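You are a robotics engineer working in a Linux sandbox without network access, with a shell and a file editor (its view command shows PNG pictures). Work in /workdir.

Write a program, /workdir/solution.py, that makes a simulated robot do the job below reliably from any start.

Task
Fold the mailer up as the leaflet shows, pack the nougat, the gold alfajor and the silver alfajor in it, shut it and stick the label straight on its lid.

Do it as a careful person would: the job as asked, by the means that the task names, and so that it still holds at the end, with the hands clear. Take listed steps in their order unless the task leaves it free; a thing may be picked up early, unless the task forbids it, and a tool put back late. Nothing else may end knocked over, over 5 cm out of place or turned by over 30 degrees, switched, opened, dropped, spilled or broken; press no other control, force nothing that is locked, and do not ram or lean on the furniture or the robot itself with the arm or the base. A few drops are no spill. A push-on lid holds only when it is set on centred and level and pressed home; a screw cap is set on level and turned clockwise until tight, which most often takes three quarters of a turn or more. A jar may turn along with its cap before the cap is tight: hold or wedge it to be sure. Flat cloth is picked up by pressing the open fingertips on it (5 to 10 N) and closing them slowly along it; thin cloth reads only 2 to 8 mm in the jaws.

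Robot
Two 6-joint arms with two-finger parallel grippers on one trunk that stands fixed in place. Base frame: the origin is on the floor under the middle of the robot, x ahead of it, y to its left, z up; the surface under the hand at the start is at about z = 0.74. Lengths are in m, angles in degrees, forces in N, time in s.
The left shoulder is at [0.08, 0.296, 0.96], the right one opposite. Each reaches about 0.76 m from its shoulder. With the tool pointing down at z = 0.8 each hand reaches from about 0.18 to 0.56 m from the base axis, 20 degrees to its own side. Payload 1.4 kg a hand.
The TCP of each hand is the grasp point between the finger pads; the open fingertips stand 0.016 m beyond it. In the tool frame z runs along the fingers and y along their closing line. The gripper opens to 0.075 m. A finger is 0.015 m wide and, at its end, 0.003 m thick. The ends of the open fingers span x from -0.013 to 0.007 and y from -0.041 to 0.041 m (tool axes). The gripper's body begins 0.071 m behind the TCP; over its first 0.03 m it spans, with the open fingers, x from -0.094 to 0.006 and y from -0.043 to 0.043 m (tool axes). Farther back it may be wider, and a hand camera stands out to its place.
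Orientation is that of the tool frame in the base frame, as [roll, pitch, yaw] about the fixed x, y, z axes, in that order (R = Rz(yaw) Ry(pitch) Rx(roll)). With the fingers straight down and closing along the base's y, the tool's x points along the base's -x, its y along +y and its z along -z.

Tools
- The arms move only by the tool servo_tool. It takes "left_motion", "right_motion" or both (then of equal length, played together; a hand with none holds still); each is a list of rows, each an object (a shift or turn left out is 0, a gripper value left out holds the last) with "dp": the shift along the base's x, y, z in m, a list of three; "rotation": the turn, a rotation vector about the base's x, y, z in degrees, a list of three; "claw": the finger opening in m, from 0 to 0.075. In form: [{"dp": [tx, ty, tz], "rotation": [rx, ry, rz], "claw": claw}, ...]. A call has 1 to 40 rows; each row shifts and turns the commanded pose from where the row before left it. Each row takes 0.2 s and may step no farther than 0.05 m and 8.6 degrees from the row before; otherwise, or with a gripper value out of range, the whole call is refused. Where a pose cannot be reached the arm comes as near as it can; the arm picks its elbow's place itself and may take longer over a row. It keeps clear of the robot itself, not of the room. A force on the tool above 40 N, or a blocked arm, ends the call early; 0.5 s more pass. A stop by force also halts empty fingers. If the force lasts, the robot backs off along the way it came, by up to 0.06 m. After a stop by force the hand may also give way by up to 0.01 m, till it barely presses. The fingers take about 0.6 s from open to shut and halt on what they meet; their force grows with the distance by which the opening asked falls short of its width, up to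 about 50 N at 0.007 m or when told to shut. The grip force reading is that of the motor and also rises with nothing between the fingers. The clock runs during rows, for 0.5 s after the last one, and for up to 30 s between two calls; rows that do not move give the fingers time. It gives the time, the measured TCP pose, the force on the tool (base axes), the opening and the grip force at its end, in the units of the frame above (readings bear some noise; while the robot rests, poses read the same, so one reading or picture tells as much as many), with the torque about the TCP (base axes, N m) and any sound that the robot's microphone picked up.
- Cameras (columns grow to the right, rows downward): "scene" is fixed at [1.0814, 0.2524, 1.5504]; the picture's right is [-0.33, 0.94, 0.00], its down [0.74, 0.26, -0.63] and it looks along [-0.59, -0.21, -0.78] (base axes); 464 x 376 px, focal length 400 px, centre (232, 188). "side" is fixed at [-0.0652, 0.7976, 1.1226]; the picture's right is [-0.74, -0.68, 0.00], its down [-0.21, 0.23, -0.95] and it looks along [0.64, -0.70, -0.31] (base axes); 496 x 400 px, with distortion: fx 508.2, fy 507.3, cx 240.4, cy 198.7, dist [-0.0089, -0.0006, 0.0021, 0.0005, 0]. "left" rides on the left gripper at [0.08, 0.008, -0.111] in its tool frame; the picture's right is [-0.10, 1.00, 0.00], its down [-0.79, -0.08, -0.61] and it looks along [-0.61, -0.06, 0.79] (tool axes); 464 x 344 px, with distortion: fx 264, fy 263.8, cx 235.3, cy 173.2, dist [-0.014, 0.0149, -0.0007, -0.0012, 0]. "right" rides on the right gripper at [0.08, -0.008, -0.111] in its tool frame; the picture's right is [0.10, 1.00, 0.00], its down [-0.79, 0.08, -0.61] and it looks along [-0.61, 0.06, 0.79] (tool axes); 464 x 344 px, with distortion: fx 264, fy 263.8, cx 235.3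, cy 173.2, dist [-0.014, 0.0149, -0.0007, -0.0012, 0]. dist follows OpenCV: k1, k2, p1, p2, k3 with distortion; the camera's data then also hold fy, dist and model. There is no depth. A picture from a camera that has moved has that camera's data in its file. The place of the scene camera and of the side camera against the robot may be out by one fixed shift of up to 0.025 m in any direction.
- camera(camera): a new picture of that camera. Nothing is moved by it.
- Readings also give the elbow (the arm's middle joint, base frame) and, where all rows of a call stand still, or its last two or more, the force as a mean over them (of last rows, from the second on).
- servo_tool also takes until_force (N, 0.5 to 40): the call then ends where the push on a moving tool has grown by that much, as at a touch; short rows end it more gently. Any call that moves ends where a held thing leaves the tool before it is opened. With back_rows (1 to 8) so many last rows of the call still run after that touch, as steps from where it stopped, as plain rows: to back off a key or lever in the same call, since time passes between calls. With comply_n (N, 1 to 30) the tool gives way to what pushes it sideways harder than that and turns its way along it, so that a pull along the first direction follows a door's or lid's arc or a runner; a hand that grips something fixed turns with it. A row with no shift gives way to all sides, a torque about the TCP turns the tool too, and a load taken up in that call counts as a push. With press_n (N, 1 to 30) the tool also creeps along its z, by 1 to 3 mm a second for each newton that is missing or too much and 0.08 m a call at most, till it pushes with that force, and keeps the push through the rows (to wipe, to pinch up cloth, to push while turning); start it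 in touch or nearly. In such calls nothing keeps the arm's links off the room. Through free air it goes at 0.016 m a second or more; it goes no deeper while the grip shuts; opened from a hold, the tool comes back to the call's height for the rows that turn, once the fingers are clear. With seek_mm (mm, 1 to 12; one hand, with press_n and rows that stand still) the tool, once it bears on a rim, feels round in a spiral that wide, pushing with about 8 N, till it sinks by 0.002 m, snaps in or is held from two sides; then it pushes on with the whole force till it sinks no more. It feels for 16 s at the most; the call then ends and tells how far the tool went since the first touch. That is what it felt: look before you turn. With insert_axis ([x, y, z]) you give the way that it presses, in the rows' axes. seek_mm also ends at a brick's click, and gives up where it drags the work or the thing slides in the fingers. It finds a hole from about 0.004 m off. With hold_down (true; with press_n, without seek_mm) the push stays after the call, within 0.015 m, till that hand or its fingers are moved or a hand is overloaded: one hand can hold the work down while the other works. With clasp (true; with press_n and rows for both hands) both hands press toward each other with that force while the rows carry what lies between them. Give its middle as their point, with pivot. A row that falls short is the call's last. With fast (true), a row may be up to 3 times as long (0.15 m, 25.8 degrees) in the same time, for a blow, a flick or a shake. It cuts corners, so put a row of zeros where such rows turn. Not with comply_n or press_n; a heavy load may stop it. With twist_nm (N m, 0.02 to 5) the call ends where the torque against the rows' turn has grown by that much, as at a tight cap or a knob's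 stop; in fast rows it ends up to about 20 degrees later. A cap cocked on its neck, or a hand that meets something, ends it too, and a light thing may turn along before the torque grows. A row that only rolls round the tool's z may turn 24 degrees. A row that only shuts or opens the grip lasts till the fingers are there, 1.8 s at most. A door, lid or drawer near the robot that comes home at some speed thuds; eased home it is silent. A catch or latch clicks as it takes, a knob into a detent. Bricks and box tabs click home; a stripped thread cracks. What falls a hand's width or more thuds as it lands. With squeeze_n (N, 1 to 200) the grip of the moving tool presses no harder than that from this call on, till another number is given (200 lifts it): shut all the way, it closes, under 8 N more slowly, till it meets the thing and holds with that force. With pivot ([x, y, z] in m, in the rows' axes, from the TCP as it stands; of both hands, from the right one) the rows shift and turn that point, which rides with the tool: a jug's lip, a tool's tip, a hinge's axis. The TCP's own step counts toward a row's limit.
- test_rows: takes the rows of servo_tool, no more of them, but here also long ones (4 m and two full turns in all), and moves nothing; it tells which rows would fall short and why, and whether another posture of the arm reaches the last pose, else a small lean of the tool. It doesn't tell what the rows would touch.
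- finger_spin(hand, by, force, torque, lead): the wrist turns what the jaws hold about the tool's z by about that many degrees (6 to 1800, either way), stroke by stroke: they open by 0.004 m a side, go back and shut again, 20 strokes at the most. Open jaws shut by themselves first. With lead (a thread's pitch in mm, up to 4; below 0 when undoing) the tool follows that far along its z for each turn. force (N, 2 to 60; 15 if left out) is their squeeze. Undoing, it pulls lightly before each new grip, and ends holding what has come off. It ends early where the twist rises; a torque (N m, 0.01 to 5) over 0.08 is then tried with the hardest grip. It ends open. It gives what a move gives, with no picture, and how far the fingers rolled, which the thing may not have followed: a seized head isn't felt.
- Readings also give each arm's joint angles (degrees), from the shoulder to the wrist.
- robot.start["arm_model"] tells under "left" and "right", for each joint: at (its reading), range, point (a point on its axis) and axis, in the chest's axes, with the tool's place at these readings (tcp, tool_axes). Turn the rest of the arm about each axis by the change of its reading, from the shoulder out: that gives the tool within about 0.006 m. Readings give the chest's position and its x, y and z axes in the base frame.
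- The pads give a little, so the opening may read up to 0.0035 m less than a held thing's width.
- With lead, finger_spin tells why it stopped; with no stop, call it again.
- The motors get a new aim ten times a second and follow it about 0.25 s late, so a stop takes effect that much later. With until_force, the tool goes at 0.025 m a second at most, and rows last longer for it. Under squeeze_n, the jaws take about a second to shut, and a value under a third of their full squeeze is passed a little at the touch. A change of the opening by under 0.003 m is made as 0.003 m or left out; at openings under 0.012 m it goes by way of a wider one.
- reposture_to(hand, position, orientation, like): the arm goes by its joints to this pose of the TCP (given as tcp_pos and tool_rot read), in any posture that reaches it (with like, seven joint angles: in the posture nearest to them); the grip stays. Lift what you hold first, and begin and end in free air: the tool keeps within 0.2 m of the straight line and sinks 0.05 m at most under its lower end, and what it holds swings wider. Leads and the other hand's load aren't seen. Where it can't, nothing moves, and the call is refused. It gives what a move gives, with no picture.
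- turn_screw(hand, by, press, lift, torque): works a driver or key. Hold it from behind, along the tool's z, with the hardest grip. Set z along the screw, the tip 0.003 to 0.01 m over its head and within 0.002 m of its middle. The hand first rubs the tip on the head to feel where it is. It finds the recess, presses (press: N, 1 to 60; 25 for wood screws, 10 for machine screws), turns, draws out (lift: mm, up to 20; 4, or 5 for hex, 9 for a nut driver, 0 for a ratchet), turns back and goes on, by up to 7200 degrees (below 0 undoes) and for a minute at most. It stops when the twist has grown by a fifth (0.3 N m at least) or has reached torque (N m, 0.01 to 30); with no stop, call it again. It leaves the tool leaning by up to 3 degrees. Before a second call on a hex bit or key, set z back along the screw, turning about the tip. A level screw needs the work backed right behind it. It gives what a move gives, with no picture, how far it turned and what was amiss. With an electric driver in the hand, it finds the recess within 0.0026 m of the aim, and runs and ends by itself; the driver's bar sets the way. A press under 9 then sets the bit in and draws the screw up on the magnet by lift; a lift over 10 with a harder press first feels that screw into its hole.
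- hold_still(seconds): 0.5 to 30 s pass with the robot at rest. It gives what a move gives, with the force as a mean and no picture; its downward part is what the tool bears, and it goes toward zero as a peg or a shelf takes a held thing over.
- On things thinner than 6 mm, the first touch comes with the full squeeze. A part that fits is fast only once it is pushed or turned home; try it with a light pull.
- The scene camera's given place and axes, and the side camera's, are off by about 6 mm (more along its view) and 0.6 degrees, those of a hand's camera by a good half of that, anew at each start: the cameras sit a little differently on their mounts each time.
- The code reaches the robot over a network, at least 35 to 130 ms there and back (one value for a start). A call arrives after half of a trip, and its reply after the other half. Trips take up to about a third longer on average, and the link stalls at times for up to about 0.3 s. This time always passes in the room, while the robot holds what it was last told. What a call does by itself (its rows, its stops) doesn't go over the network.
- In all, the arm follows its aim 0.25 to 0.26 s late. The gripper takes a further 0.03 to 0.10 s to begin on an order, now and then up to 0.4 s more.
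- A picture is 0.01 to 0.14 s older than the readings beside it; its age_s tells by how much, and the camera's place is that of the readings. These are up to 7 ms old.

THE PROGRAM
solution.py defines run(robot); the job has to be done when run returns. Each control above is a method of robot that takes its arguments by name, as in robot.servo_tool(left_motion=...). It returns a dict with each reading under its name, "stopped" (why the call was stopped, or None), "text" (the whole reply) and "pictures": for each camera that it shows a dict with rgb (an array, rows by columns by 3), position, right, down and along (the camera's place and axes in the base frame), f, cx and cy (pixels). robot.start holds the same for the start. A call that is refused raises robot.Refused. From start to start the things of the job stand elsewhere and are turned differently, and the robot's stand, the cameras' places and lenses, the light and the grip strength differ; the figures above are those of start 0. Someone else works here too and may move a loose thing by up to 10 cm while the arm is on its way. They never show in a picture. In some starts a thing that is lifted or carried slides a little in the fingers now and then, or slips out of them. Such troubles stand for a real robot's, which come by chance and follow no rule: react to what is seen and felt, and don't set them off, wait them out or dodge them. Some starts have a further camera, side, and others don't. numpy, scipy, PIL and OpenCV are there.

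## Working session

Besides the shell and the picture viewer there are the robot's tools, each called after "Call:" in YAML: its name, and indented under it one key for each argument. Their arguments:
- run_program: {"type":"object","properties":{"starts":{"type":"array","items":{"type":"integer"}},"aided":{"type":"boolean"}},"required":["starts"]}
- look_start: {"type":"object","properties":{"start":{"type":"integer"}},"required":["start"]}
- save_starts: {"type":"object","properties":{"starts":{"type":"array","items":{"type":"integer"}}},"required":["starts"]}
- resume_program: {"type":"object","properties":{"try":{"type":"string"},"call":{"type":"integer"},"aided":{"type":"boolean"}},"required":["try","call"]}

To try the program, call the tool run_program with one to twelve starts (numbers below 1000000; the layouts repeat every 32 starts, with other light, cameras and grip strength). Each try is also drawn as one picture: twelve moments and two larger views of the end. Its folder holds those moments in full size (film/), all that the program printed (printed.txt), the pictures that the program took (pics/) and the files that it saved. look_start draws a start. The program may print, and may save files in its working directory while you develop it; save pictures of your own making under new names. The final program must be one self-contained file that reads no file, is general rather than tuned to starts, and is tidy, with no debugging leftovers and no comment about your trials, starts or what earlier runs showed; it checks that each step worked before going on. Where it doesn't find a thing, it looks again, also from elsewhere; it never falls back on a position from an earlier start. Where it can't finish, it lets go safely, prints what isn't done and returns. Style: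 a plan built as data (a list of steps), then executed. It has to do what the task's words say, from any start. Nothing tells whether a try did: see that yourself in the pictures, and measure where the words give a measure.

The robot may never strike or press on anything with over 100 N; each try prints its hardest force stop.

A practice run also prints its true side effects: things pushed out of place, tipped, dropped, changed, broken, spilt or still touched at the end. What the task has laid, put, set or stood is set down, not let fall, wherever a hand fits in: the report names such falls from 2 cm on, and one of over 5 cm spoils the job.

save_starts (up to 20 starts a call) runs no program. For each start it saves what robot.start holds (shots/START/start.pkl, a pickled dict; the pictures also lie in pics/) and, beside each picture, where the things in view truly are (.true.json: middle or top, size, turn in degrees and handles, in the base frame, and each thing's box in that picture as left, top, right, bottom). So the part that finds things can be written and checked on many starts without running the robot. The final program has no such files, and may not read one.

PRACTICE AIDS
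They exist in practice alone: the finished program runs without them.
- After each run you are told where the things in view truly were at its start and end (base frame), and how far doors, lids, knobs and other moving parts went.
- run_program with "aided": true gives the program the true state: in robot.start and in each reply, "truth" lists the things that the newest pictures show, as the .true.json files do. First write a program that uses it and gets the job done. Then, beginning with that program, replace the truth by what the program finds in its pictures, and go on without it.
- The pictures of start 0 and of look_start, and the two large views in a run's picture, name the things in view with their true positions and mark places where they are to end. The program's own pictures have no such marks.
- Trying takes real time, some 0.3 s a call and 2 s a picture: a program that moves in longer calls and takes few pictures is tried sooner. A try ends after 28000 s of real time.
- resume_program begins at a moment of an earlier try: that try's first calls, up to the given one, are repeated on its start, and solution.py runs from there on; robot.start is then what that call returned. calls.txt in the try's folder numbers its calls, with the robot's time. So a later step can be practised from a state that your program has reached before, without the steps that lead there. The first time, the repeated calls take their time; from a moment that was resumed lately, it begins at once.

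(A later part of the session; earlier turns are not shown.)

```bash
cd /workdir; cat src/d_robot.py src/e_calib.py
```

```text
# ---------------------------------------------------------------- the robot

TABLE = 0.74
TIP = 0.016
FRICTION = np.radians([0.41, 0.32, 0.48, 1.0, 0.92, 0.93])
FRICTION_PER_LOAD = np.radians([0, 0.14, 0.13, 0.14, 0, 0])
SCATTER = np.radians([0.12, 0.2, 0.3, 0.3, 0.15, 0.15])
BACKLASH = np.radians([0.13, 0.10, 0.06, 0.17, 0.12, 0.14])
STIFFNESS = vec(80, 80, 80, 10, 10, 10)
ROW_TIME = 0.2


class Unfinished(Exception):
    """A step could not be done."""


class Stop:
    """A point of a hand's path: its pose, its jaw opening, the force that it exerts at a spot of the tool,
    and what its fingers may touch. The pose may be an array of candidates."""

    def __init__(self, tool, claw=None, force=(0, 0, 0), touch=(), spot=(0, 0, TIP)):
        self.tool, self.claw, self.force, self.touch, self.spot = tool, claw, np.asarray(force, float), touch, spot

    def load(self):
        return np.r_[self.force, self.spot]

    def but(self, shift=(0, 0, 0), **changes):
        other = copy.copy(self)
        other.__dict__.update(changes)
        other.tool = pose(other.tool[..., :3, 3] + shift, other.tool[..., :3, :3])
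        return other

    def carried(self, motion):
        return self.but(tool=motion @ self.tool)

    def back(self, distance):
        """Drawn back along the fingers, without force."""
        return self.but(self.tool[..., :3, 2] * -np.asarray(distance)[..., None], force=np.zeros(3))


class Hand:
    """One arm: what its motors read, where it was told to be, and where its tool truly is."""

    def __init__(self, name, start):
        self.name, self.side = name, SIDES[name]
        self.chain = Chain(start["arm_model"][name], np.array(start["chest position"]))
        self.offset = np.zeros(6)
        self.lean = np.zeros(6)
        self.habit = np.tile([1.0, 0.0], (6, 1))
        self.habit_doubt = np.tile(np.diag([0.15, math.radians(0.25)]) ** 2, (6, 1, 1))
        self.calibrated = False
        self.read(start)
        self.aim = self.reading.copy()
        self.goal = self.tool()
        self.claw, self.load, self.touch = self.opening, np.zeros(6), ()
        self.mount = self.nominal_mount = inv(self.reading) @ View(start["pictures"][name]).given

    def read(self, reply):
        name = self.name
        turn = Rotation.from_euler("xyz", reply[name + "_tool_rot"], degrees=True).as_matrix()
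        self.reading = pose(reply[name + "_tcp_pos"], turn)
        self.motor = self.chain.inverse(self.reading, np.radians(reply[name + "_joint angles"])[Chain.JOINTS], rounds=3)[0]
        self.opening = float(reply[name + "_grip_width"])
        self.wrench = np.r_[reply[name + "_contact_force"], reply[name + "_torque"]]

    def joints(self):
        return self.motor + self.offset - BACKLASH * self.lean

    def tool(self):
        return self.chain.forward(self.joints())

    def limits(self, spare=0.0):
        low = self.chain.low + self.offset + 0.035
        low[2] = max(low[2], math.radians(21))
        return low + spare, self.chain.high + self.offset - 0.035 - spare

    def solve(self, target, seed=None, spare=0.0):
        """True joint angles for a pose, and by how much it is missed; spare keeps them off their limits."""
        limits = self.limits(spare)
        return self.chain.inverse(target, np.clip(self.chain.postures(target)[0], *limits) if seed is None else seed, limits)

    def band(self, q):
        return FRICTION + FRICTION_PER_LOAD * np.abs(self.chain.load(q))

    def lead(self, q, lean):
        """How far a command has to be ahead of the motors to keep them going that way."""
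        return self.habit[:, 0] * self.band(q) * lean + self.habit[:, 1]

    def asked(self):
        return self.chain.inverse(self.aim, self.motor)[0]

    def learn(self, moved):
        """Adapts the friction's size and bias to how far the joints trail after a move through free air."""
        miss = self.asked() - self.motor - self.lead(self.motor, self.lean)
        for j, band in enumerate(self.band(self.motor)):
            if moved[j] and abs(miss[j]) < 0.02:
                slope = vec(band * self.lean[j], 1)
                spread = self.habit_doubt[j] @ slope
                gain = spread / (slope @ spread + SCATTER[j] ** 2)
                self.habit[j] += gain * miss[j]
                self.habit_doubt[j] -= 0.9 * np.outer(gain, spread)

    def held(self):
        """The stop at which the hand was last told to stay."""
        return Stop(self.goal, self.claw, self.load[:3], self.touch, self.load[3:])

    def command(self, q, lean, load):
        """The pose to ask for, so that the joints rest at q when they come from the side of lean and exert the load."""
        jac, tool = self.chain.jacobian(q)
        torques = jac.T @ np.r_[load[:3], np.cross(tool[:3, :3] @ load[3:], load[:3])]
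        wanted = q - self.offset + BACKLASH * lean + self.lead(q, lean) + torques / STIFFNESS
        return self.chain.forward(np.clip(wanted, self.chain.low + 0.006, self.chain.high - 0.006))

    def push(self):
        """The force that the tool exerts, as far as the joints' lag shows it while they move."""
        torque = STIFFNESS * (self.asked() - self.motor - self.lead(self.motor, self.lean))
        weight = 1 / (STIFFNESS * SCATTER)
        return np.linalg.lstsq(self.chain.jacobian(self.motor)[0][:3].T * weight[:, None], torque * weight, rcond=None)[0]


def between(a, b, share):
    return nudge(a, gap(a, b) * share)


class Rig:
    """Moves the hands along paths of true tool poses and takes pictures whose poses are corrected."""

    def __init__(self, robot):
        self.robot = robot
        self.hands = {name: Hand(name, robot.start) for name in SIDES}
        self.left, self.right = self.hands["left"], self.hands["right"]
        self.fixed = [name for name in ("scene", "side") if name in robot.start["pictures"]]
        self.fixed_pose = {}
        self.card_green = {}
        self.reply = robot.start

    def take(self, reply):
        self.reply = reply
        for hand in self.hands.values():
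            hand.read(reply)
        return reply

    def play(self, commands, claws=None, **options):
        """Sends commanded poses, one a row, as many for each hand. Tells whether all rows ran."""
        rows = {hand: [] for hand in commands}
        last = {hand: hand.aim for hand in commands}
        for k in range(len(next(iter(commands.values())))):
            steps = {hand: gap(last[hand], poses[k]) for hand, poses in commands.items()}
            parts = int(max(max(np.linalg.norm(d[:3]) / 0.048, np.linalg.norm(d[3:]) / 0.145) for d in steps.values())) + 1
            for hand, d in steps.items():
                for _ in range(parts):
                    row = {"dp": (d[:3] / parts).tolist(), "rotation": np.degrees(d[3:] / parts).tolist()}
                    if claws and hand in claws:
                        hand.claw = row["claw"] = float(np.clip(claws[hand][k], 0, 0.075))
                    rows[hand].append(row)
                last[hand] = commands[hand][k]
        count = len(next(iter(rows.values())))
        for first in range(0, count, 40):
            motions = {hand.name + "_motion": part[first:first + 40] for hand, part in rows.items()}
            reply = self.take(self.robot.servo_tool(**motions, **options))
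            if reply["stopped"] or "out of reach" in reply["text"]:
                trace("cut short", reply["stopped"], [line for line in reply["text"].split("\n") if "reach" in line])  #dev
                for hand in commands:
                    self.anchor(hand)
                return False
        for hand in commands:
            hand.aim = last[hand]
        return True

    def anchor(self, hand):
        """Commands the pose where the hand is, after a call that ended at an unknown point of its rows."""
        hand.aim, hand.goal, hand.load = hand.reading.copy(), hand.tool(), np.zeros(6)
        turn = Rotation.from_matrix(hand.aim[:3, :3]).as_euler("xyz", degrees=True)
        self.take(self.robot.reposture_to(hand=hand.name, position=hand.aim[:3, 3].tolist(), orientation=turn.tolist()))

    def follow(self, tracks, rest=1, jaws=True, **options):
        """Runs tracks of rows (true joint angles, opening, load), leading each joint by its friction."""
        commands, claws = {}, {}
        for hand, track in tracks.items():
            track = track + track[-1:] * rest
            lean, before, commands[hand] = hand.lean.copy(), hand.joints(), []
            for q, _, load in track:
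                moving = np.abs(q - before) > 0.002
                lean = np.where(moving, np.sign(q - before), lean)
                before = np.where(moving, q, before)
                commands[hand].append(hand.command(q, lean, load))
            claws[hand] = [claw for _, claw, _ in track]
            hand.lean, hand.goal, hand.load = lean, hand.chain.forward(track[-1][0]), track[-1][2]
        return self.play(commands, claws if jaws else None, **options)

    def move(self, paths, speed=0.12, free=False, **options):
        """Takes each hand through its stops: on straight lines, or by its joints where free."""
        paths = {hand: path if isinstance(path, list) else [path] for hand, path in paths.items()}
        legs = max(len(path) for path in paths.values())
        tracks = {hand: [] for hand in paths}
        at = {}
        for hand in paths:
            begin = hand.held() if hand.load[:3].any() else Stop(hand.tool(), hand.claw)
            at[hand] = (begin, hand.solve(begin.tool, hand.joints())[0])
        for leg in range(legs):
            ends, count = {}, 1
            for hand, path in paths.items():
                (begin, q), end = at[hand], path[min(leg, len(path) - 1)]
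                q_end, miss = hand.solve(end.tool, None if free else q)
                if miss > 0.002:  #dev
                    trace("miss", hand.name, round(miss, 4), np.degrees(q_end).round())  #dev
                ends[hand] = (end.but(claw=begin.claw if end.claw is None else end.claw), q_end)
                way = gap(begin.tool, end.tool)
                way = max(np.linalg.norm(way[:3]), 0.2 * np.linalg.norm(way[3:]), 0.2 * np.abs(q_end - q).max())
                count = max(count, math.ceil(way / (speed * ROW_TIME)), math.ceil(np.linalg.norm(end.force - begin.force) / 4))
            shares = np.arange(1, count + 1) / count
            if leg == legs - 1 and speed > 0.05:
                shares = np.r_[shares[:-1], 1 - 0.45 / count, 1 - 0.12 / count, 1]
            for hand in paths:
                (begin, q), (end, q_end) = at[hand], ends[hand]
                for share in shares:
                    q = at[hand][1] + (q_end - at[hand][1]) * share if free else hand.solve(between(begin.tool, end.tool, share), q)[0]
                    tracks[hand].append((q, begin.claw + (end.claw - begin.claw) * share, begin.load() + (end.load() - begin.load()) * share))
                at[hand] = (end, q)
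        for hand, path in paths.items():
            hand.touch = path[-1].touch
        done = self.follow(tracks, **options)
        if done and free:
            for hand, track in tracks.items():
                hand.learn(np.abs(track[-1][0] - track[-6:][0][0]) > 0.03)
        return done

    def grip(self, hand, opening, **options):
        """Moves the jaws alone."""
        self.play({hand: [hand.aim] * 3}, {hand: [opening] * 3}, **options)

    def wait(self, seconds):
        self.take(self.robot.hold_still(seconds=seconds))

    def settle(self, hands, within=0.001, tries=3):
        """Corrects what friction has left between the hands and their goals."""
        for _ in range(tries):
            off = [h for h in hands if np.linalg.norm(gap(h.tool(), h.goal)[:3]) > within]
            if not off:
                return
            commands = {}
            for hand in off:
                error = hand.solve(hand.goal, hand.joints())[0] - hand.joints()
                wrong = np.abs(error) > 0.0015
                turning = wrong & (error * hand.lean <= 0)
                hand.lean = np.where(turning, np.sign(error), hand.lean)
                lead, needed = hand.asked() - hand.motor, hand.lead(hand.motor, hand.lean)
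                lead = np.where(turning, needed + 2 * BACKLASH * hand.lean, np.where(wrong, (lead + needed) / 2, lead))
                wanted = np.clip(hand.motor + lead + error * wrong, hand.chain.low + 0.006, hand.chain.high - 0.006)
                commands[hand] = [hand.chain.forward(wanted)] * 2
            self.play(commands)

    def view(self, name, picture=None):
        """A picture from a camera, with its best known pose and the robot marked as hiding what it covers."""
        view = View(picture or self.robot.camera(camera=name)["pictures"][name])
        own = self.hands.get(name)
        if own:
            view.motor, view.lean = own.motor.copy(), own.lean.copy()
            points, axes, tool = own.chain.frames(own.joints())
            camera = tool @ own.mount
            jac = np.vstack([np.cross(axes, camera[:3, 3] - points).T, axes.T])
            doubt = np.radians([0.12, 0.12, 0.15, 0.2, 0.2, 0.25] if own.calibrated else [1.5, 1.5, 1.5, 2, 2, 4])
            floor = [0.0005] * 3 + [0.001] * 3 if own.calibrated else [0.004] * 3 + [0.005] * 3
            view.expect(camera, jac @ np.diag(doubt ** 2) @ jac.T + np.diag(floor) ** 2)
        elif name in self.fixed_pose:
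            view.expect(*self.fixed_pose[name])
        for hand in self.hands.values():
            points, _, tool = hand.chain.frames(hand.joints())
            exact = hand.calibrated and (own or name in self.fixed_pose)
            margin = 0.003 if exact and hand is own else 0.006 if exact or hand is own else 0.015
            for piece in gripper_pieces(hand.opening)[:-3 if hand is own else None]:
                view.hide(apply(tool, piece), margin)
            if hand is not own:
                for a, b in ((1, 2), (2, 3), (3, 5), (4, 5)):
                    view.hide(np.array([points[a], points[b], points[b] + 1e-3]), 0.045)
        if name not in self.card_green and card_colour(view) is not None:
            self.card_green[name] = card_colour(view)
        view.card_green = self.card_green.get(name, view.card_green)
        view.name = name
        return view


# ---------------------------------------------------------------- getting the bearings

def facing(heading, pitch=0.0, roll=0.0):
    """Tool axes: the camera looks toward heading; pitch swings the fingers that way, roll to its left."""
    return rot(EZ, heading) @ rot(EY, np.negative(pitch)) @ rot(EX, roll) @ DOWN


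def bearing(hand, point):
    """The direction in which the hand's arm stretches to reach a point."""
    away = np.asarray(point)[:2] - hand.chain.points[0][:2]
    return math.degrees(math.atan2(away[1], away[0]))


def leaning(hand, point, heading, lean):
    """Tool axes with the fingers swung away from the arm's own shoulder."""
    toward = bearing(hand, point)
    return rot(rot(EZ, toward) @ EY, -lean) @ facing(heading)


def looking_at(point, axes, height):
    """The tool pose at that height over a point from which the hand's camera sees the point well."""
    sight = axes @ unit((-0.42, 0, 0.9))
    eye_to_tool = -axes @ vec(0.08, 0, -0.11)
    return pose(point + sight * (height - eye_to_tool[2]) / sight[2] + eye_to_tool, axes)


def parked(hand):
    return Stop(pose((0.27, hand.side * 0.36, 0.99), facing(-hand.side * 10, 12)))


def sightings(rig, hand, blank):
    """Pictures of the flat blank from several postures of one arm."""
    views = []
    for turn, lean, ahead, across, height in ((0, 5, 0.03, 0, 0.17), (50, 15, 0.0, 0.03, 0.13), (-50, 15, 0.05, 0.03, 0.13),
                                              (0, 25, 0.03, -0.02, 0.12), (0, -8, 0.0, 0.09, 0.12)):
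        point = apply(blank.frame, (ahead, hand.side * across, 0))
        for extra in range(0, 40, 5):
            target = looking_at(point, leaning(hand, point, bearing(hand, point) + turn, lean + extra), height)
            if hand.solve(target, spare=0.05)[1] < 0.001:
                break
        rig.move({hand: Stop(target, 0.075)}, 0.25, free=True)
        views.append(rig.view(hand.name))
    hand.mount = mount_from_fingers(views, hand.nominal_mount, hand.opening)
    return views


def solve_offsets(rig, seen, blank):
    """Joint offsets of both arms, camera mounts and the blank's place, from cameras located against the blank."""
    hands = list(rig.hands.values())
    spread = np.r_[np.tile(np.r_[np.radians([1.5, 1.0, 1.0, 1.5, 1.5, 3.5]), [0.0004] * 3, [0.002] * 3], 2), 0.05, 0.05, 0.0005, 0.2]

    def placed(x):
        return nudge(blank.frame, vec(x[24], x[25], x[26], 0, 0, x[27]))

    def misses(x):
        out, moved = [], placed(x) @ inv(blank.frame)
        for view, weight in seen:
            k = hands.index(rig.hands[view.name])
            own = x[12 * k:12 * k + 12]
            camera = hands[k].chain.forward(view.motor + own[:6] - BACKLASH * view.lean) @ hands[k].mount
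            out.append(weight @ gap(camera @ pose(own[6:9], rot_exp(own[9:])), moved @ view.pose))
        return np.concatenate(out + [x / spread])

    result = least_squares(misses, np.zeros(28), x_scale=spread, loss="soft_l1", f_scale=2)
    x = result.x
    trace("calibration", np.sqrt(np.mean(result.fun ** 2)).round(2), np.degrees(x[:6]).round(1), np.degrees(x[12:18]).round(1), x[24:])  #dev
    return x, placed(x), float(np.sqrt(np.mean(result.fun ** 2)))


def calibrate(rig):
    """Finds the flat blank and uses it as the measure for both arms and all cameras. Returns the blank."""
    level = TABLE + CARD / 2
    views = [rig.view(name, picture) for name, picture in rig.robot.start["pictures"].items()]
    frame = find_blank(views, level)
    blank = Fit(views, Mailer(frame), 0.03, 5).run().mailer
    seen = []
    for hand, other in ((rig.left, rig.right), (rig.right, rig.left)):
        rig.move({other: parked(other)}, 0.25, free=True)
        for view in sightings(rig, hand, blank):
            fit = Fit([view], blank).run(40)
            trace(hand.name, fit.agreement)  #dev
            agree, expected = fit.agreement[0]
            if agree > 80 and agree > 0.7 * expected:
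                floor = np.diag([0.0004] * 3 + [0.0015] * 3) ** 2
                seen.append((view, np.linalg.cholesky(np.linalg.inv(fit.covariance[-6:, -6:] + floor)).T))
    x, frame, misfit = solve_offsets(rig, seen, blank)
    for k, hand in enumerate(rig.hands.values()):
        own = x[12 * k:12 * k + 12]
        hand.offset, hand.mount, hand.calibrated = own[:6], hand.mount @ pose(own[6:9], rot_exp(own[9:])), True
    frame[2, 3] = level
    blank = Mailer(frame)
    rig.move({hand: parked(hand) for hand in rig.hands.values()}, 0.25, free=True)
    for name in rig.fixed:
        view = rig.view(name)
        fit = Fit([view], blank).run()
        trace(name, fit.agreement)  #dev
        rig.fixed_pose[name] = (view.pose, fit.covariance[-6:, -6:] * 0.3 + np.diag([0.0002] * 6) ** 2)
    return blank
```

```bash
cd /workdir; cat src/f_plan.py src/g_job.py
```

```text
# ---------------------------------------------------------------- keeping clear

def gripper_balls():
    """Balls that fill the shut gripper: centres in the tool frame, radii, and the side of the finger (or 0)."""
    balls = []
    heights, backs, fronts, thicknesses = np.array(FINGER_SECTIONS)[::-1].T
    for z in (0.0145, 0.009, 0.002, -0.007, -0.018, -0.031, -0.046, -0.066):
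        back, front, radius = (np.interp(z, heights, part) for part in (backs, fronts, thicknesses / 2))
        for x in np.linspace(back + radius, front - radius, 2 if z > -0.01 else 3 if z > -0.05 else 4):
            balls += [(x, s * radius, z, radius, s) for s in (1, -1)]
    balls += [(x, y, -0.085, 0.016, 0) for x in (-0.083, -0.045, -0.007) for y in (-0.029, 0.029)]
    balls += [(-0.044, 0, -0.12, 0.035, 0), (-0.044, 0, -0.166, 0.04, 0), (0.015, 0, -0.128, 0.016, 0), (0.055, 0, -0.128, 0.016, 0)]
    balls += [(0.095, y, -0.119, 0.022, 0) for y in (-0.008, 0.008)]
    balls = np.array(balls)
    return balls[:, :3], balls[:, 3], balls[:, 4]


BALL_CENTRE, BALL_RADIUS, BALL_SIDE = gripper_balls()
ARM_BALLS = np.array([(0, 0, 0, 1), (0, 0, 1, 0), (0, 0.25, 0.75, 0), (0, 0.5, 0.5, 0), (0, 0.75, 0.25, 0), (0, 1, 0, 0)])
RADII = np.r_[BALL_RADIUS, 0.04, 0.045, 0.04, 0.04, 0.045, 0.055]
ON_FINGER = np.r_[BALL_SIDE != 0, np.zeros(len(ARM_BALLS), bool)]
ON_TIP = ON_FINGER & (np.resize(BALL_CENTRE[:, 2], len(RADII)) > -0.035)
ROOM = np.r_[np.clip(0.2 * (np.linalg.norm(BALL_CENTRE - EZ * TIP, axis=1) - 0.007), 0, 0.016), [0.02] * len(ARM_BALLS)]
COARSE = (RADII > 0.009) | (np.arange(len(RADII)) % 6 < 2)
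TRUNK = (pose((0, 0, 0.9)), vec(0.06, 0.06, 0.5))
PEDESTAL = (pose((0, 0, 0.5)), vec(0.146, 0.45, 0.35))


def panel_boxes():
    """Boxes that fill the panels of the flat blank: name, panel number, pose and half sizes."""
    boxes = []
    for i, name in enumerate(NAMES):
        low, high = OUTLINES[i].min(0), OUTLINES[i].max(0)
        if name.endswith("wing"):
            side = np.sign(low[1])
            low[0], high[0] = 0.168, 0.218
            boxes.append((name + " root", i, pose((0.1645, side * 0.1, 0), rot(EZ, side * 50)), vec(0.03, 0.02, CARD / 2)))
        boxes.append((name, i, pose((low + high) / 2), (high - low + EZ * CARD) / 2))
    return boxes


PANEL_BOXES = panel_boxes()


def solids_of(mailer):
    """The panels that stand off the table, as boxes by name: pose and half sizes."""
    poses = mailer.poses()
    return {name: (poses[i] @ place, halves) for name, i, place, halves in PANEL_BOXES
            if poses[i, 2, 2] < 0.999 or poses[i, 2, 3] > TABLE + 0.01}


def posed_balls(hand, tools, claw):
    """Centres of an arm's balls for an array of poses, and how far its joints go into their last degrees."""
    q, bones = hand.chain.postures(tools)
    centres = (BALL_CENTRE + np.outer(BALL_SIDE, EY) * np.asarray(claw)[..., None, None] / 2) @ np.swapaxes(tools[..., :3, :3], -1, -2) + tools[..., None, :3, 3]
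    low, high = hand.limits(0.15)
    return np.concatenate([centres, ARM_BALLS @ bones], -2), np.maximum(np.maximum(low - q, q - high), 0) / 0.13


def crowding(centres, solids, touch, extra=0.0):
    """For each ball, how much of the room it should have is taken: 0 for none, 1 where it runs into something."""
    room = ROOM + extra
    taken = (room - (centres[..., 2] - RADII - TABLE)) / (room + 0.008) * ~(ON_FINGER & ("table" in touch))
    if solids:
        frames, halves = (np.array(part) for part in zip(*solids.values()))
        axes = frames[:, :3, :3].transpose(1, 2, 0).reshape(3, -1).astype(np.float32)
        origins = np.einsum("bji,bj->ib", frames[:, :3, :3], frames[:, :3, 3]).astype(np.float32)
        beyond = np.abs((centres.astype(np.float32) @ axes).reshape(*centres.shape[:-1], 3, -1) - origins) - halves.T.astype(np.float32)
        distance = np.sqrt((np.maximum(beyond, 0) ** 2).sum(-2)) + np.minimum(beyond.max(-2), 0) - RADII[:, None]
        allowed = ON_FINGER[:, None] & np.array([name in touch for name in solids])
        wanted = np.where(allowed, 0, np.asarray(room)[..., None] + 0.004)
        share = (wanted - distance) / (wanted + np.where(allowed, 0.006, 0.001))
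        taken = np.maximum(taken, (share * ~(ON_TIP[:, None] & ("all" in touch))).max(-1))
    return np.maximum(taken, 0)


def widened(centres, tools, claw):
    """The balls with the jaws wide open, as the robot takes them when it keeps clear of itself."""
    sides = np.r_[BALL_SIDE, np.zeros(len(ARM_BALLS))][:, None]
    return centres + sides * (tools[..., :3, 1] * (0.0375 - np.asarray(claw)[..., None] / 2))[..., None, :]


def cramping(wide):
    """The same against the robot's pedestal."""
    beyond = np.abs(wide[..., :len(BALL_SIDE), :] - PEDESTAL[0][:3, 3]) - PEDESTAL[1]
    distance = np.linalg.norm(np.maximum(beyond, 0), axis=-1) + np.minimum(beyond.max(-1), 0) - BALL_RADIUS
    return np.maximum((0.04 - distance + np.where(BALL_SIDE == 0, 0.008, 0.02)) / 0.025, 0).max(-1, keepdims=True)


def jostling(one, other, extra=0.0):
    """The same between the two arms."""
    one, other = one[..., COARSE, :], other[..., COARSE, :]
    squared = (one ** 2).sum(-1)[..., None] + (other ** 2).sum(-1)[..., None, :] - 2 * one @ np.swapaxes(other, -1, -2)
    distance = np.sqrt(np.maximum(squared, 0)) - RADII[COARSE] - RADII[COARSE, None]
    return np.maximum((0.03 + extra - distance.min(-1)) / (0.03 + extra), 0)


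class Moment:
    """A moment of a planned action: its phase, the mailer's shape, and the stops of the hands that move."""

    def __init__(self, phase, mailer, stops):
        self.phase, self.mailer, self.stops = phase, mailer, stops


def judge(script, solids, still):
    """The cost of a list of moments, and its worst tightness: beyond 1 it cannot be run. Still are hands that stay put."""
    cost, worst, placed = 0, 0, {}
    wide = {hand: posed_balls(hand, hand.tool(), 0.075)[0] for hand in still}
    for moment in script:
        around, parts = {**solids, **solids_of(moment.mailer)}, []
        for hand, stop in moment.stops.items():
            centres, strain = posed_balls(hand, stop.tool, stop.claw)
            placed[hand] = (centres, stop.touch)
            wide[hand] = widened(centres, stop.tool, stop.claw)
            parts += [strain, cramping(wide[hand])]
        parts += [crowding(centres, around, touch) for centres, touch in placed.values()]
        if len(wide) == 2:
            parts.append(jostling(*wide.values()))
        for part in parts:
            cost = cost + part.max(-1) ** 2 + 0.1 * (part ** 2).sum(-1)
            worst = np.maximum(worst, part.max(-1))
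        if judge.verbose and max(p.max() for p in parts) > judge.verbose:  #dev
            trace("  key", moment.phase, [h.name for h in moment.stops], [(round(float(p.max()), 2), int(p.argmax())) for p in parts], culprits(placed, around))  #dev
    return cost, worst


judge.verbose = False  #dev
RANDOM = np.random.default_rng(1)


def choose(rate, ranges, rounds=6, count=160):
    """The parameters within their ranges that rate best. A range is (low, high) or (low, liked, high)."""
    low, high = (np.array([r[k] for r in ranges.values()], float) for k in (0, -1))
    liked = np.array([r[1] if len(r) == 3 else np.nan for r in ranges.values()])
    trial = RANDOM.uniform(low, high, (2 * count, len(low)))
    for _ in range(rounds):
        cost, worst = rate(dict(zip(ranges, trial.T)))
        cost = cost + np.nansum(((trial - liked) / (high - low + 1e-9)) ** 2, 1)
        order = np.argsort(cost)[:count // 8]
        elite, best = trial[order], (float(cost[order[0]]), float(worst[order[0]]), dict(zip(ranges, trial[order[0]])))
        parents = elite[RANDOM.integers(len(elite), size=(3, count))]
        fresh = (parents[0] + elite[0]) / 2 + 0.6 * (parents[1] - parents[2]) + RANDOM.normal(0, 0.025, parents[0].shape) * (high - low)
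        trial = np.vstack([elite[:4], np.clip(fresh, low, high)])
    return best


def route(hand, stop, other, solids):
    """Stops that take a hand to this one by its joints, round everything; None if there is no such way."""
    begin, end = hand.joints(), hand.solve(stop.tool)[0]
    claw = max(hand.opening, stop.claw or 0)
    still = posed_balls(other, other.tool(), 0.075)[0]
    shares = np.linspace(0, 1, 25)
    blend = np.array([np.interp(shares, (0, 0.33, 0.67, 1), row) for row in np.eye(4)]).T
    extra = 0.015 * np.minimum(np.minimum(shares, 1 - shares) * 5, 1)[:, None]

    def corners(p):
        bulge = np.stack(list(p.values()), -1).reshape(-1, 2, 6)
        return np.linspace(begin, end, 4) + np.pad(bulge, ((0, 0), (1, 1), (0, 0)))

    def tightness(q):
        tools = hand.chain.tools(q)
        centres, strain = posed_balls(hand, tools, claw)
        wide = widened(centres, tools, claw)
        taken = np.maximum(crowding(centres, solids, (), extra).max(-1), jostling(wide, still, 2 * extra).max(-1))
        return np.maximum(taken, np.maximum(strain.max(-1), cramping(wide)[..., 0]) * 0.8)

    def rate(p):
        q = corners(p)
        taken = tightness(blend @ q)
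        taken = taken - np.maximum(np.maximum(direct[0] * (1 - shares * 8), direct[-1] * (shares * 8 - 7)) - 0.3, 0)
        return (np.maximum(taken, 0) ** 3).sum(1) + 0.15 * np.linalg.norm(np.diff(q, axis=1), axis=2).sum(1), taken[:, 1:-1].max(1)

    direct = tightness(begin + (end - begin) * shares[:, None])
    if direct.max() < 0.25:
        return [stop]
    for span in (0.3, 0.7):
        cost, worst, p = choose(rate, {k: (-span, 0, span) for k in range(12)}, 6, 48)
        if worst < 0.8:
            return [stop.but(tool=tool) for tool in hand.chain.tools(corners(p)[0, 1:3])] + [stop]
    trace("no route", hand.name, worst, direct.round(1))  #dev
    return None


# ---------------------------------------------------------------- the job's state

class Job:
    """What is known of the mailer and the things round it, and the moves that every step needs."""

    def __init__(self, rig):
        self.rig, self.mailer = rig, None
        self.fixtures = {"trunk": TRUNK}
        self.kept = []

    def other(self, hand):
        return self.rig.left if hand is self.rig.right else self.rig.right

    def solids(self):
        return dict(self.fixtures)

    def overhang(self):
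        return self.edge - apply(self.mailer.frame, (-LID_HINGE, 0, 0))[0]

    def place_for_blank(self):
        return pose(EX * (self.overhang() - 0.03)) @ self.mailer.frame

    def look(self, unsure=None, shift=0.006, turn=2.0, reach=16):
        """Brings the mailer's place and creases up to date; unsure gives creases and the angles that they may have."""
        views = [self.rig.view(name) for name in self.rig.fixed[:1] + list(SIDES)]
        slack = {name: 2.5 for name in NAMES[1:] if abs(self.mailer[name]) > 1}
        for name, angles in (unsure or {}).items():
            expected = self.mailer[name]
            self.mailer = min((self.mailer.folded({name: angle}) for angle in [expected, *angles]),
                              key=lambda shape: mismatch(views, shape) + 3e-6 * abs(shape[name] - expected))
            slack[name] = 8
        fit = Fit(views, self.mailer, shift, turn, slack).run(reach)
        self.mailer = fit.mailer
        report(self, fit)  #dev
        return fit

    def travel(self, stops):
        """Takes the hands to these stops through free air, one after the other."""
        waiting = list(stops)
        for _ in range(4):
            around = {**self.solids(), **solids_of(self.mailer)}
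            for hand in waiting[:]:
                way = route(hand, stops[hand], self.other(hand), around)
                if way and self.rig.move({hand: way}, 0.25, free=True):
                    waiting.remove(hand)
            if not waiting:
                return
            aside = self.other(waiting[0])
            way = aside not in self.kept and route(aside, parked(aside), waiting[0], around)
            if way:
                self.rig.move({aside: way}, 0.25, free=True)
                waiting += [aside] if aside in stops and aside not in waiting else []
        raise Unfinished("no free way for the hands")

    def play(self, script, phases, speed, **options):
        """Runs the moments of these phases."""
        moments = [moment for moment in script if moment.phase in phases.split()]
        paths = {hand: [] for moment in moments for hand in moment.stops}
        for moment in moments:
            for hand, path in paths.items():
                path.append(moment.stops.get(hand, path[-1] if path else hand.held()))
        done = self.rig.move(paths, speed, **options)
        show_move(self, phases, paths)  #dev
        return done

    def plan(self, action):
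        """The best way of doing an action: its tightness, its parameters and its hands."""
        plans = []
        for way in action.ways(self):
            plans.append((*choose(lambda p: judge(action.script(self, p, *way), self.solids(), self.kept), action.ranges(self, *way)), way))
            if plans[-1][1] < 0.65:
                break
        cost, worst, p, way = min(plans, key=lambda plan: plan[0])
        show_plan(self, action, plans, cost, worst, p, way)  #dev
        return worst, p, way

    def perform(self, action):
        """Plans an action, takes the hands to its start, looks again and runs it."""
        worst, p, way = self.plan(action)
        if worst > 1.3:
            raise Unfinished("the hands cannot get at it")
        starts = action.script(self, p, *way)[0].stops
        idle = [hand for hand in self.rig.hands.values() if hand not in starts and hand not in self.kept]
        self.travel({**{hand: parked(hand) for hand in idle if np.linalg.norm(gap(hand.goal, parked(hand).tool)) > 0.01}, **starts})
        self.look()
        action.run(self, lambda: action.script(self, p, *way), *way)
```

```bash
cd /workdir; cat src/h_fold.py
```

```text
# ---------------------------------------------------------------- holding the mailer

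NO_FORCE = np.zeros(3)
TILT = 10.0


def tool_at(point, axes, spot):
    """The pose that puts a spot of the tool at a point."""
    return pose(point - turned(axes, spot), axes)


def section(height):
    """The corners of the shut fingers' cross section at that height over their tips."""
    heights, *sizes = np.array(FINGER_SECTIONS)[::-1].T
    back, front, thick = (np.interp(TIP - height, heights, size) for size in sizes)
    return np.array(box_corners((back, front), (-thick, thick), (TIP - height,)))


def foremost(axes, direction, corners=section(0)):
    """The spot of the shut fingertips that stands out most in a direction."""
    reach = turned(np.swapaxes(axes, -1, -2), direction) @ corners.T
    weight = np.exp((reach - reach.max(-1, keepdims=True)) / 0.0005)
    return weight @ corners / weight.sum(-1, keepdims=True)


def on_panel(mailer, panel, u, v, w=0.0):
    return apply(mailer.poses()[INDEX[panel]], np.stack(np.broadcast_arrays(u, v, w), -1))


def scaled(amount, direction):
    return np.asarray(amount)[..., None] * direction


def stop_of(script, phase, hand):
    return next(moment.stops[hand] for moment in reversed(script) if moment.phase == phase and hand in moment.stops)


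class Press:
    """Holds a flat panel down with the shut fingertips."""

    def __init__(self, panel, us, vs):
        self.panel, self.us, self.vs = panel, us, vs

    def ranges(self, hand):
        return {"hold u": self.us, "hold v": self.vs, "hold heading": (-140, 140), "hold pitch": (-10, 10, 50), "hold roll": (-35, 0, 35)}

    def script(self, job, p, hand):
        """Where the hand starts, and the moments up to the hold."""
        mailer = job.mailer
        axes = facing(yaw_of(mailer.frame) + p["hold heading"], p["hold pitch"], p["hold roll"])
        point = on_panel(mailer, self.panel, p["hold u"], p["hold v"], CARD / 2)
        down = Stop(tool_at(point, axes, foremost(axes, -EZ)), 0.0, -10 * EZ)
        return down.but(EZ * 0.04, force=NO_FORCE), [Moment("hold", mailer, {hand: down})]

    def take(self, job, script, hand):
        down = stop_of(script, "hold", hand)
        job.rig.move({hand: down.but(EZ * 0.006, force=NO_FORCE)}, 0.08)
        job.rig.move({hand: [down.but(force=NO_FORCE), down]}, 0.03)

    def leave(self, job, script, hand):
        down = stop_of(script, "hold", hand).but(force=NO_FORCE)
        job.rig.move({hand: [down, down.but(EZ * 0.01), down.but(EZ * 0.04)]}, 0.08)


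class Slide:
    """Drags the flat blank under the open fingertips until its front wall juts out over the table's edge."""

    tries = 4

    def done(self, job):
        return job.overhang() > 0.018

    def ways(self, job):
        return [(hand,) for hand in sorted(job.rig.hands.values(), key=lambda hand: -hand.side * job.mailer.frame[1, 3])]

    def ranges(self, job, hand):
        return {"heading": (-130, 130), "pitch": (0, 10, 45), "u": (-0.01, 0.02, 0.02)}

    def script(self, job, p, hand):
        mailer, goal = job.mailer, job.place_for_blank()
        axes = facing(yaw_of(mailer.frame) + p["heading"], p["pitch"])
        down = Stop(tool_at(on_panel(mailer, "base", p["u"], 0, CARD / 2), axes, vec(0.007, 0, TIP)), 0.05, -5 * EZ)
        there = down.carried(goal @ inv(mailer.frame)).but(-EX * 0.012, force=-5 * EZ - 3 * EX)
        return [Moment("start", mailer, {hand: down.but(EZ * 0.04, force=NO_FORCE)}), Moment("down", mailer, {hand: down.but(EZ * 0.005, force=NO_FORCE)}),
                Moment("press", mailer, {hand: down.but(force=NO_FORCE)}), Moment("press", mailer, {hand: down}),
                Moment("drag", mailer, {hand: down.but(-EX * 0.005, force=there.force)}),
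                Moment("drag", Mailer(goal), {hand: there}), Moment("up", Mailer(goal), {hand: there.but(force=NO_FORCE)}),
                Moment("up", Mailer(goal), {hand: there.but(EZ * 0.06, force=NO_FORCE)})]

    def run(self, job, script, hand):
        script = script()
        job.play(script, "down", 0.08)
        job.play(script, "press", 0.03)
        job.play(script, "drag", 0.03)
        job.mailer = job.mailer.moved(hand.tool() @ inv(stop_of(script, "press", hand).tool))
        job.mailer.frame = pose((*job.mailer.frame[:2, 3], TABLE + CARD / 2), rot(EZ, yaw_of(job.mailer.frame)))
        job.play(script, "up", 0.08)
        job.look(shift=0.02, turn=5, reach=40)


# ---------------------------------------------------------------- folding

FULL_FOLD = 141.0
DWELL = 7.0


def set_after(peak):
    """The angle that a crease keeps after it was held at the peak."""
    return 0.63 * (peak - 10)


def outward(panel):
    return np.array(PANELS[panel][2] + (0,), float)


def hands_for(job, name):
    """The named hand, or both with the nearer one first."""
    hands = job.rig.hands
    return [hands[name]] if name else sorted(hands.values(), key=lambda hand: -hand.side * job.mailer.frame[1, 3])


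def crease_heading(panel, flip):
    """The heading along a crease of the flat blank, with the panel on the hand's left (flip 1) or right."""
    out = outward(panel)
    return wrap(math.degrees(math.atan2(out[1], out[0])) - 90 * flip)


def flips(job, hand, panel):
    """The flips that the hand's wrist can turn to, the easier one first."""
    turn = {flip: abs(wrap(yaw_of(job.mailer.frame) + crease_heading(panel, flip) - bearing(hand, job.mailer.frame[:3, 3]))) for flip in (1, -1)}
    return sorted((flip for flip in turn if turn[flip] < 130), key=turn.get)


def length_of(panel):
    """How far a panel reaches from its crease, without its tabs."""
    return (OUTLINES[INDEX[panel]] - CREASE_POINT[INDEX[panel]]).dot(outward(panel)).max() - 0.004 * panel.endswith("inner")


class Pry:
    """Raises a panel off the table with one hand: a fingertip presses at the crease,
    the other finger's pad grips the panel's edge, and the hand rolls over. Part of the bend stays."""

    SQUEEZE, PRESS, tries = 7.0, 12.0, 8

    def __init__(self, panel, hand, along, rolls, enough):
        self.panel, self.hand, self.along, self.rolls, self.enough = panel, hand, along, rolls, enough

    def done(self, job):
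        return job.mailer[self.panel] > self.enough

    def ways(self, job):
        return [(hand, flip, roll) for roll in self.rolls for hand in hands_for(job, self.hand) for flip in flips(job, hand, self.panel)]

    def ranges(self, job, *way):
        return {"side": (-1, 1), "along": self.along, "pitch": (-12, 2, 14), "end pitch": (-25, 2, 40), "tilt": (0.4, 1.4)}

    def script(self, job, p, hand, flip, roll):
        mailer, out, i = job.mailer, outward(self.panel), INDEX[self.panel]
        frame, begin = mailer.frame[:3, :3], max(mailer[self.panel], 0)
        reach = length_of(self.panel) * math.cos(math.radians(begin))
        opening = min(0.075, reach + 0.009)
        spare = float(np.clip(opening - reach, 0.0045, 0.007))
        tilt = math.degrees(CARD / opening) + p["tilt"] if begin < 5 else 0.0
        along = p["along"] * (np.sign(p["side"]) if self.panel == "front" else 1)
        pivot = apply(mailer.frame, CREASE_POINT[i] + scaled(along, np.abs(np.cross(out, EZ))) + out * (reach + spare - opening) + EZ * CARD / 2)

        def stop(angle, claw):
            pitch = p["pitch"] + (p["end pitch"] - p["pitch"]) * max(0.0, angle - 12) / (roll - 12)
            axes = frame @ rot(CREASE_AXIS[i], angle - tilt) @ facing(crease_heading(self.panel, flip), pitch)
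            tip = np.stack(np.broadcast_arrays(np.clip(pitch * 0.002, -0.007, 0.007), -flip * claw / 2, TIP), -1)
            return Stop(tool_at(pivot, axes, tip), claw, -self.PRESS * EZ, ("all", "table"), tip)

        down, left = stop(0, opening), mailer.folded({self.panel: set_after(begin + roll)})
        off = stop(roll, opening).but(force=NO_FORCE)
        return [Moment("start", mailer, {hand: down.but(EZ * 0.045, force=NO_FORCE, touch=(self.panel,))}),
                Moment("near", mailer, {hand: down.but(EZ * 0.007, force=NO_FORCE)}),
                Moment("press", mailer, {hand: down.but(force=NO_FORCE)}), Moment("press", mailer, {hand: down}),
                *(Moment("roll", mailer.folded({self.panel: begin + angle}), {hand: stop(angle, opening - spare - 0.002)}) for angle in np.linspace(0, roll, 6)[1:]),
                Moment("leave", left, {hand: off}), Moment("leave", left, {hand: off.but(EZ * 0.012)}),
                Moment("leave", left, {hand: stop(roll / 2, opening).but(EZ * 0.05, force=NO_FORCE)})]

    def run(self, job, script, hand, flip, roll):
        script, rig = script(), job.rig
        opening = stop_of(script, "press", hand).claw
        empty = opening - 0.021
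        job.play(script, "near", 0.08)
        rig.settle([hand], 0.001, 2)
        job.play(script, "press", 0.03)
        rig.grip(hand, empty, squeeze_n=self.SQUEEZE)
        trace("  opening", hand.opening, opening)  #dev
        if hand.opening > empty + 0.003:
            job.play(script, "roll", 0.08, jaws=False)
            if hand.opening > empty + 0.003:
                rig.wait(4.0)
                job.mailer = script[-1].mailer
            trace("  opening", hand.opening)  #dev
            rig.grip(hand, opening, squeeze_n=200)
            job.play(script, "leave", 0.1)
        else:
            rig.move({hand: [hand.held().but(force=NO_FORCE), script[0].stops[hand]]}, 0.08, squeeze_n=200)
        job.look({self.panel: range(0, 50, 8)}, shift=0.01)


def pinching(shape, panel, u, v, aim, flip):
    """The tool's pose with the fingers on either face of a panel. Their tips are at (u, v) of the blank, and they point along aim in it."""
    axes = rot(EZ, aim) @ np.array([flip * EY, flip * EZ, EX]).T
    return shape.poses()[INDEX[panel]] @ tool_at(np.stack(np.broadcast_arrays(u, v, 0.0), -1), axes, EZ * TIP)


def shapes_between(one, other, step=22.0):
    count = max(1, math.ceil(np.abs(other.angles - one.angles).sum() / step))
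    return [Mailer(one.frame, one.angles + (other.angles - one.angles) * k / count) for k in range(1, count + 1)]


class Carry:
    """Pinches a raised panel and carries it round until the creases have the angles of the peak, then eases it back.
    The other hand holds the mailer, or else this one presses it down."""

    MARGIN, tries = 0.009, 3

    def __init__(self, panel, hand, spot, aims, lags, peak, enough, holds=None, keep=False):
        self.panel, self.hand, self.spot, self.aims, self.lags, self.keep = panel, hand, spot, aims, lags, keep
        self.peak, self.holds, self.enough, self.crease = peak, holds, enough, next(iter(peak))

    def done(self, job):
        return job.mailer[self.crease] > self.enough

    def ways(self, job):
        return [(hand, flip, lag) for lag in self.lags for hand in hands_for(job, self.hand) for flip in (1, -1)]

    def ranges(self, job, hand, flip, lag):
        return {"u": self.spot[0], "v": self.spot[1], "aim": self.aims, **(self.holds.ranges(job.other(hand)) if self.holds else {})}

    def rest(self, mailer):
        return mailer.folded({name: max(set_after(angle), mailer[name]) for name, angle in self.peak.items()})

    def script(self, job, p, hand, flip, lag):
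        mailer, rest, i = job.mailer, self.rest(job.mailer), INDEX[self.panel]
        taken, peak = mailer.folded({self.panel: mailer[self.panel] + lag}), mailer.folded(self.peak)
        radius = (np.stack(np.broadcast_arrays(p["u"], p["v"], 0.0), -1) - CREASE_POINT[i]) @ outward(self.panel)
        force = NO_FORCE if self.holds else -6 * EZ
        hinge = INDEX[self.crease]
        anchor, axis = apply(mailer.poses()[hinge], CREASE_POINT[hinge]), mailer.poses()[hinge, :3, :3] @ CREASE_AXIS[hinge]

        def grip(shape):
            tool = pinching(shape, self.panel, p["u"], p["v"], p["aim"], flip)
            foot = anchor + scaled((tool[..., :3, 3] - anchor) @ axis, axis)
            return Stop(tool, 0.0, force, (self.panel,), turned(np.swapaxes(tool[..., :3, :3], -1, -2), foot - tool[..., :3, 3]))

        near, far = radius * math.sin(math.radians(lag)), length_of(self.panel) * math.sin(math.radians(lag))
        around = grip(taken).but(scaled((near + far) / -2, taken.poses()[i, :3, 2]), claw=far - near + 2 * self.MARGIN + CARD, force=NO_FORCE)
        loose = grip(rest).but(claw=2 * self.MARGIN, force=NO_FORCE)
        clear = length_of(self.panel) - radius + 0.012 if self.lags[0] else 0.045
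        start, hold = {hand: around.back(clear)}, []
        if self.holds:
            start[job.other(hand)], hold = self.holds.script(job, p, job.other(hand))
        there = [Moment("start", mailer, start), *hold, Moment("around", mailer, {hand: around}),
                 Moment("shut", taken, {hand: grip(taken).but(force=NO_FORCE)}), Moment("fold", taken, {hand: grip(taken)}),
                 *(Moment("fold", shape, {hand: grip(shape)}) for shape in shapes_between(taken, peak))]
        if self.keep:
            return there + [Moment("keep", peak, {hand: grip(peak).but(force=-10 * EZ)})]
        return there + [*(Moment("ease", shape, {hand: grip(shape)}) for shape in shapes_between(peak, rest, 35)),
                        Moment("ease", rest, {hand: loose.but(claw=0.0)}), Moment("leave", rest, {hand: loose}), Moment("leave", rest, {hand: loose.back(clear)})]

    def run(self, job, script, hand, flip, lag):
        script, rig = script(), job.rig
        if self.holds:
            self.holds.take(job, script, job.other(hand))
        job.play(script, "around", 0.06)
        job.play(script, "shut", 0.02)
        rig.grip(hand, 0.0)
        trace("  opening", hand.opening)  #dev
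        job.play(script, "fold", 0.08)
        if self.keep:
            job.play(script, "keep", 0.05)
            job.kept.append(hand)
        else:
            rig.wait(DWELL)
            show_move(job, "dwell", [hand])  #dev
            job.play(script, "ease", 0.1)
            rig.grip(hand, 2 * self.MARGIN)
            job.play(script, "leave", 0.08)
        job.mailer = script[-1].mailer
        if self.holds:
            self.holds.leave(job, script, job.other(hand))
        job.look({name: range(0, 100, 10) for name in self.peak}, shift=0.015, turn=4, reach=32)


class Roll:
    """Rolls a side strip over the ears. The hand that keeps hold tips the mailer so that a fingertip gets under the strip.
    With the jaws open, one tip then backs the outer wall, the other takes the inner wall round, and both squeeze till the tabs click home."""

    tries = 3

    def __init__(self, side):
        self.side, self.s = side, SIDES[side]
        self.parts = tuple(f"{side} {part}" for part in ("outer", "top", "inner", "front ear", "back ear"))

    def done(self, job):
        return job.mailer[self.parts[1]] + job.mailer[self.parts[2]] > 160

    def ways(self, job):
        return [(job.rig.hands[self.side], tilt) for tilt in ((22, 30, 14) if job.mailer[self.parts[0]] < 30 else (0,))]

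    def ranges(self, job, hand, tilt):
        return {"u": (-0.012, 0.003, 0.015), "low pitch": (0, 25, 50), "pitch": (15, 30, 50), "low roll": (35, 48, 60), "roll": (30, 45, 50)}

    def script(self, job, p, hand, tilt):
        mailer, s, keeper = job.mailer, self.s, job.other(hand)
        outer, top, inner, *ears = self.parts
        opposite = keeper.name + " outer"

        def section_of(shape, panel, v, w):
            """A point of the strip: how far inside the outer wall's crease, and how high."""
            _, v, z = apply(inv(mailer.frame), shape.point(panel, 0, s * v, w))
            return vec(HALF_WIDTH - s * v, z)

        def stop(backing, folding, force=(0, 0), pitch=p["pitch"]):
            """From the places of both fingertips, in the same terms."""
            (a, z), (across, up) = np.moveaxis((backing + folding) / 2, -1, 0), np.moveaxis(folding - backing, -1, 0)
            axes = rot(EX, -s * np.degrees(np.arctan2(up, across))) @ facing(0, pitch)
            point = np.stack(np.broadcast_arrays(p["u"], s * (HALF_WIDTH - a), z), -1)
            return Stop(mailer.frame @ tool_at(point, axes, vec(0.004, 0, TIP)), np.hypot(across, up),
                        mailer.frame[:3, :3] @ vec(0, -s * force[0], force[1]), self.parts)

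        def shape(wall, fold=0):
            return mailer.folded({outer: wall, top: max(mailer[top], min(fold, 90)), inner: max(mailer[inner], fold - 90), **{ear: max(mailer[ear], wall) for ear in ears}})

        def tipped(phase, wall, angle, v, w):
            """The mailer tipped about its opposite crease, with the shut fingers beside a point of the strip."""
            motion = turn_about(apply(mailer.frame, CREASE_POINT[INDEX[opposite]]), mailer.frame[:3, 0], s * angle)
            state = shape(wall).folded({opposite: max(mailer[opposite], angle)}).moved(motion)
            tip = section_of(state, inner, v, w)
            return Moment(phase, state, {hand: stop(tip - 0.002 * slant(p["low roll"]), tip, pitch=p["low pitch"]), keeper: keeper.held().carried(motion)})

        def slant(degrees):
            return np.stack([np.cos(np.radians(degrees)), np.sin(np.radians(degrees))], -1)

        jaws, begin = 0.05 * slant(p["roll"]), max(mailer[outer], 0)
        beside = tipped("tip", begin, tilt, 0.255, -0.015)
        half, upright, locked = shape(86), shape(90, 50), shape(90, 180)
        backs = [section_of(state, outer, 0.143, -0.0015) for state in (shape(62), upright)]
        shut = stop(vec(-0.0015, 0.03), vec(0.0083, 0.03))
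        return [Moment("start", mailer, {hand: beside.stops[hand].but(touch=())}), beside, tipped("under", begin, tilt, 0.205, -0.022),
                tipped("under", begin, tilt, 0.198, -0.006), tipped("lift", max(begin, 25), tilt / 2, 0.195, -0.005), tipped("lift", max(begin, 55), 0, 0.193, -0.004),
                Moment("push", half, {hand: stop(backs[0], backs[0] + jaws, (2, 0))}), Moment("push", upright, {hand: stop(backs[1], backs[1] + jaws, (3, 0))}),
                Moment("roll", shape(90, 90), {hand: stop(vec(-0.0015, 0.057), vec(0.05, 0.078), (2, -2))}),
                Moment("roll", shape(90, 135), {hand: stop(vec(-0.0015, 0.04), vec(0.04, 0.043), (1, -3))}),
                Moment("roll", shape(90, 165), {hand: stop(vec(-0.0015, 0.032), vec(0.02, 0.032), (0, -2))}),
                Moment("roll", locked, {hand: shut}), Moment("leave", locked, {hand: shut.but(claw=0.026)}),
                Moment("leave", locked, {hand: shut.but(EZ * 0.065, claw=0.026)})]

    def run(self, job, script, hand, tilt):
        script, rig = script(), job.rig
        for moment in script:  #dev
            moment.phase in ("tip", "under", "lift", "push", "roll") and (job.play([moment], moment.phase, 0.06), rig.view(hand.name))  #dev
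        True or job.play(script, "tip under lift push roll", 0.06)
        rig.grip(hand, 0.0)
        trace("  opening", hand.opening, angles(rig))  #dev
        rig.wait(2.0)
        rig.grip(hand, 0.026)
        job.play(script, "leave", 0.08)
        job.mailer = script[-1].mailer
        job.look({self.parts[2]: range(0, 90, 15)}, shift=0.01, turn=3, reach=24)


class Hold:
    """One hand keeps a flat panel pressed down."""

    def __init__(self, side, press):
        self.side, self.press = side, press

    def done(self, job):
        return job.rig.hands[self.side] in job.kept

    def ways(self, job):
        return [(job.rig.hands[self.side],)]

    def ranges(self, job, hand):
        return self.press.ranges(hand)

    def script(self, job, p, hand):
        start, hold = self.press.script(job, p, hand)
        return [Moment("start", job.mailer, {hand: start}), *hold, Moment("later", job.mailer.folded({"back": 90}), hold[-1].stops)]

    def run(self, job, script, hand):
        self.press.take(job, script(), hand)
        job.kept.append(hand)


class Release:
    """A hand that has kept hold lets go."""

    def __init__(self, side):
        self.side = side

    def done(self, job):
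        return job.rig.hands[self.side] not in job.kept

    def perform(self, job):
        hand, rig = job.rig.hands[self.side], job.rig
        job.kept.remove(hand)
        rig.move({hand: Stop(hand.goal)}, 0.05)
        rig.grip(hand, hand.opening + 0.016)
        rig.move({hand: Stop(hand.goal).but(EZ * 0.06)}, 0.08)
        show_move(job, "release", [hand])  #dev
        job.look({"back": range(50, 95, 8)})


class Keep:
    """One hand pinches a finished side wall and keeps the mailer pressed down."""

    def __init__(self, side):
        self.side = side

    def done(self, job):
        return job.rig.hands[self.side] in job.kept

    def ways(self, job):
        return [(job.rig.hands[self.side],)]

    def ranges(self, job, hand):
        return {"u": (-0.025, -0.005, 0.015), "pitch": (10, 30, 50)}

    def script(self, job, p, hand):
        frame, axes = job.mailer.frame, facing(0, p["pitch"])
        point = np.stack(np.broadcast_arrays(p["u"], hand.side * (HALF_WIDTH - 0.0034), 0.042), -1)
        foot = turned(np.swapaxes(axes, -1, -2), -0.042 * EZ) + EZ * TIP
        around = Stop(frame @ tool_at(point, axes, EZ * TIP), 0.03, touch=Roll(self.side).parts, spot=foot)
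        return [Moment("start", job.mailer, {hand: around.but(EZ * 0.055)}), Moment("around", job.mailer, {hand: around}),
                Moment("keep", job.mailer, {hand: around.but(claw=0.009, force=-10 * EZ)})]

    def run(self, job, script, hand):
        script = script()
        job.play(script, "around", 0.08)
        job.rig.grip(hand, 0.0)
        job.play(script, "keep", 0.05, jaws=False)
        job.kept.append(hand)
```

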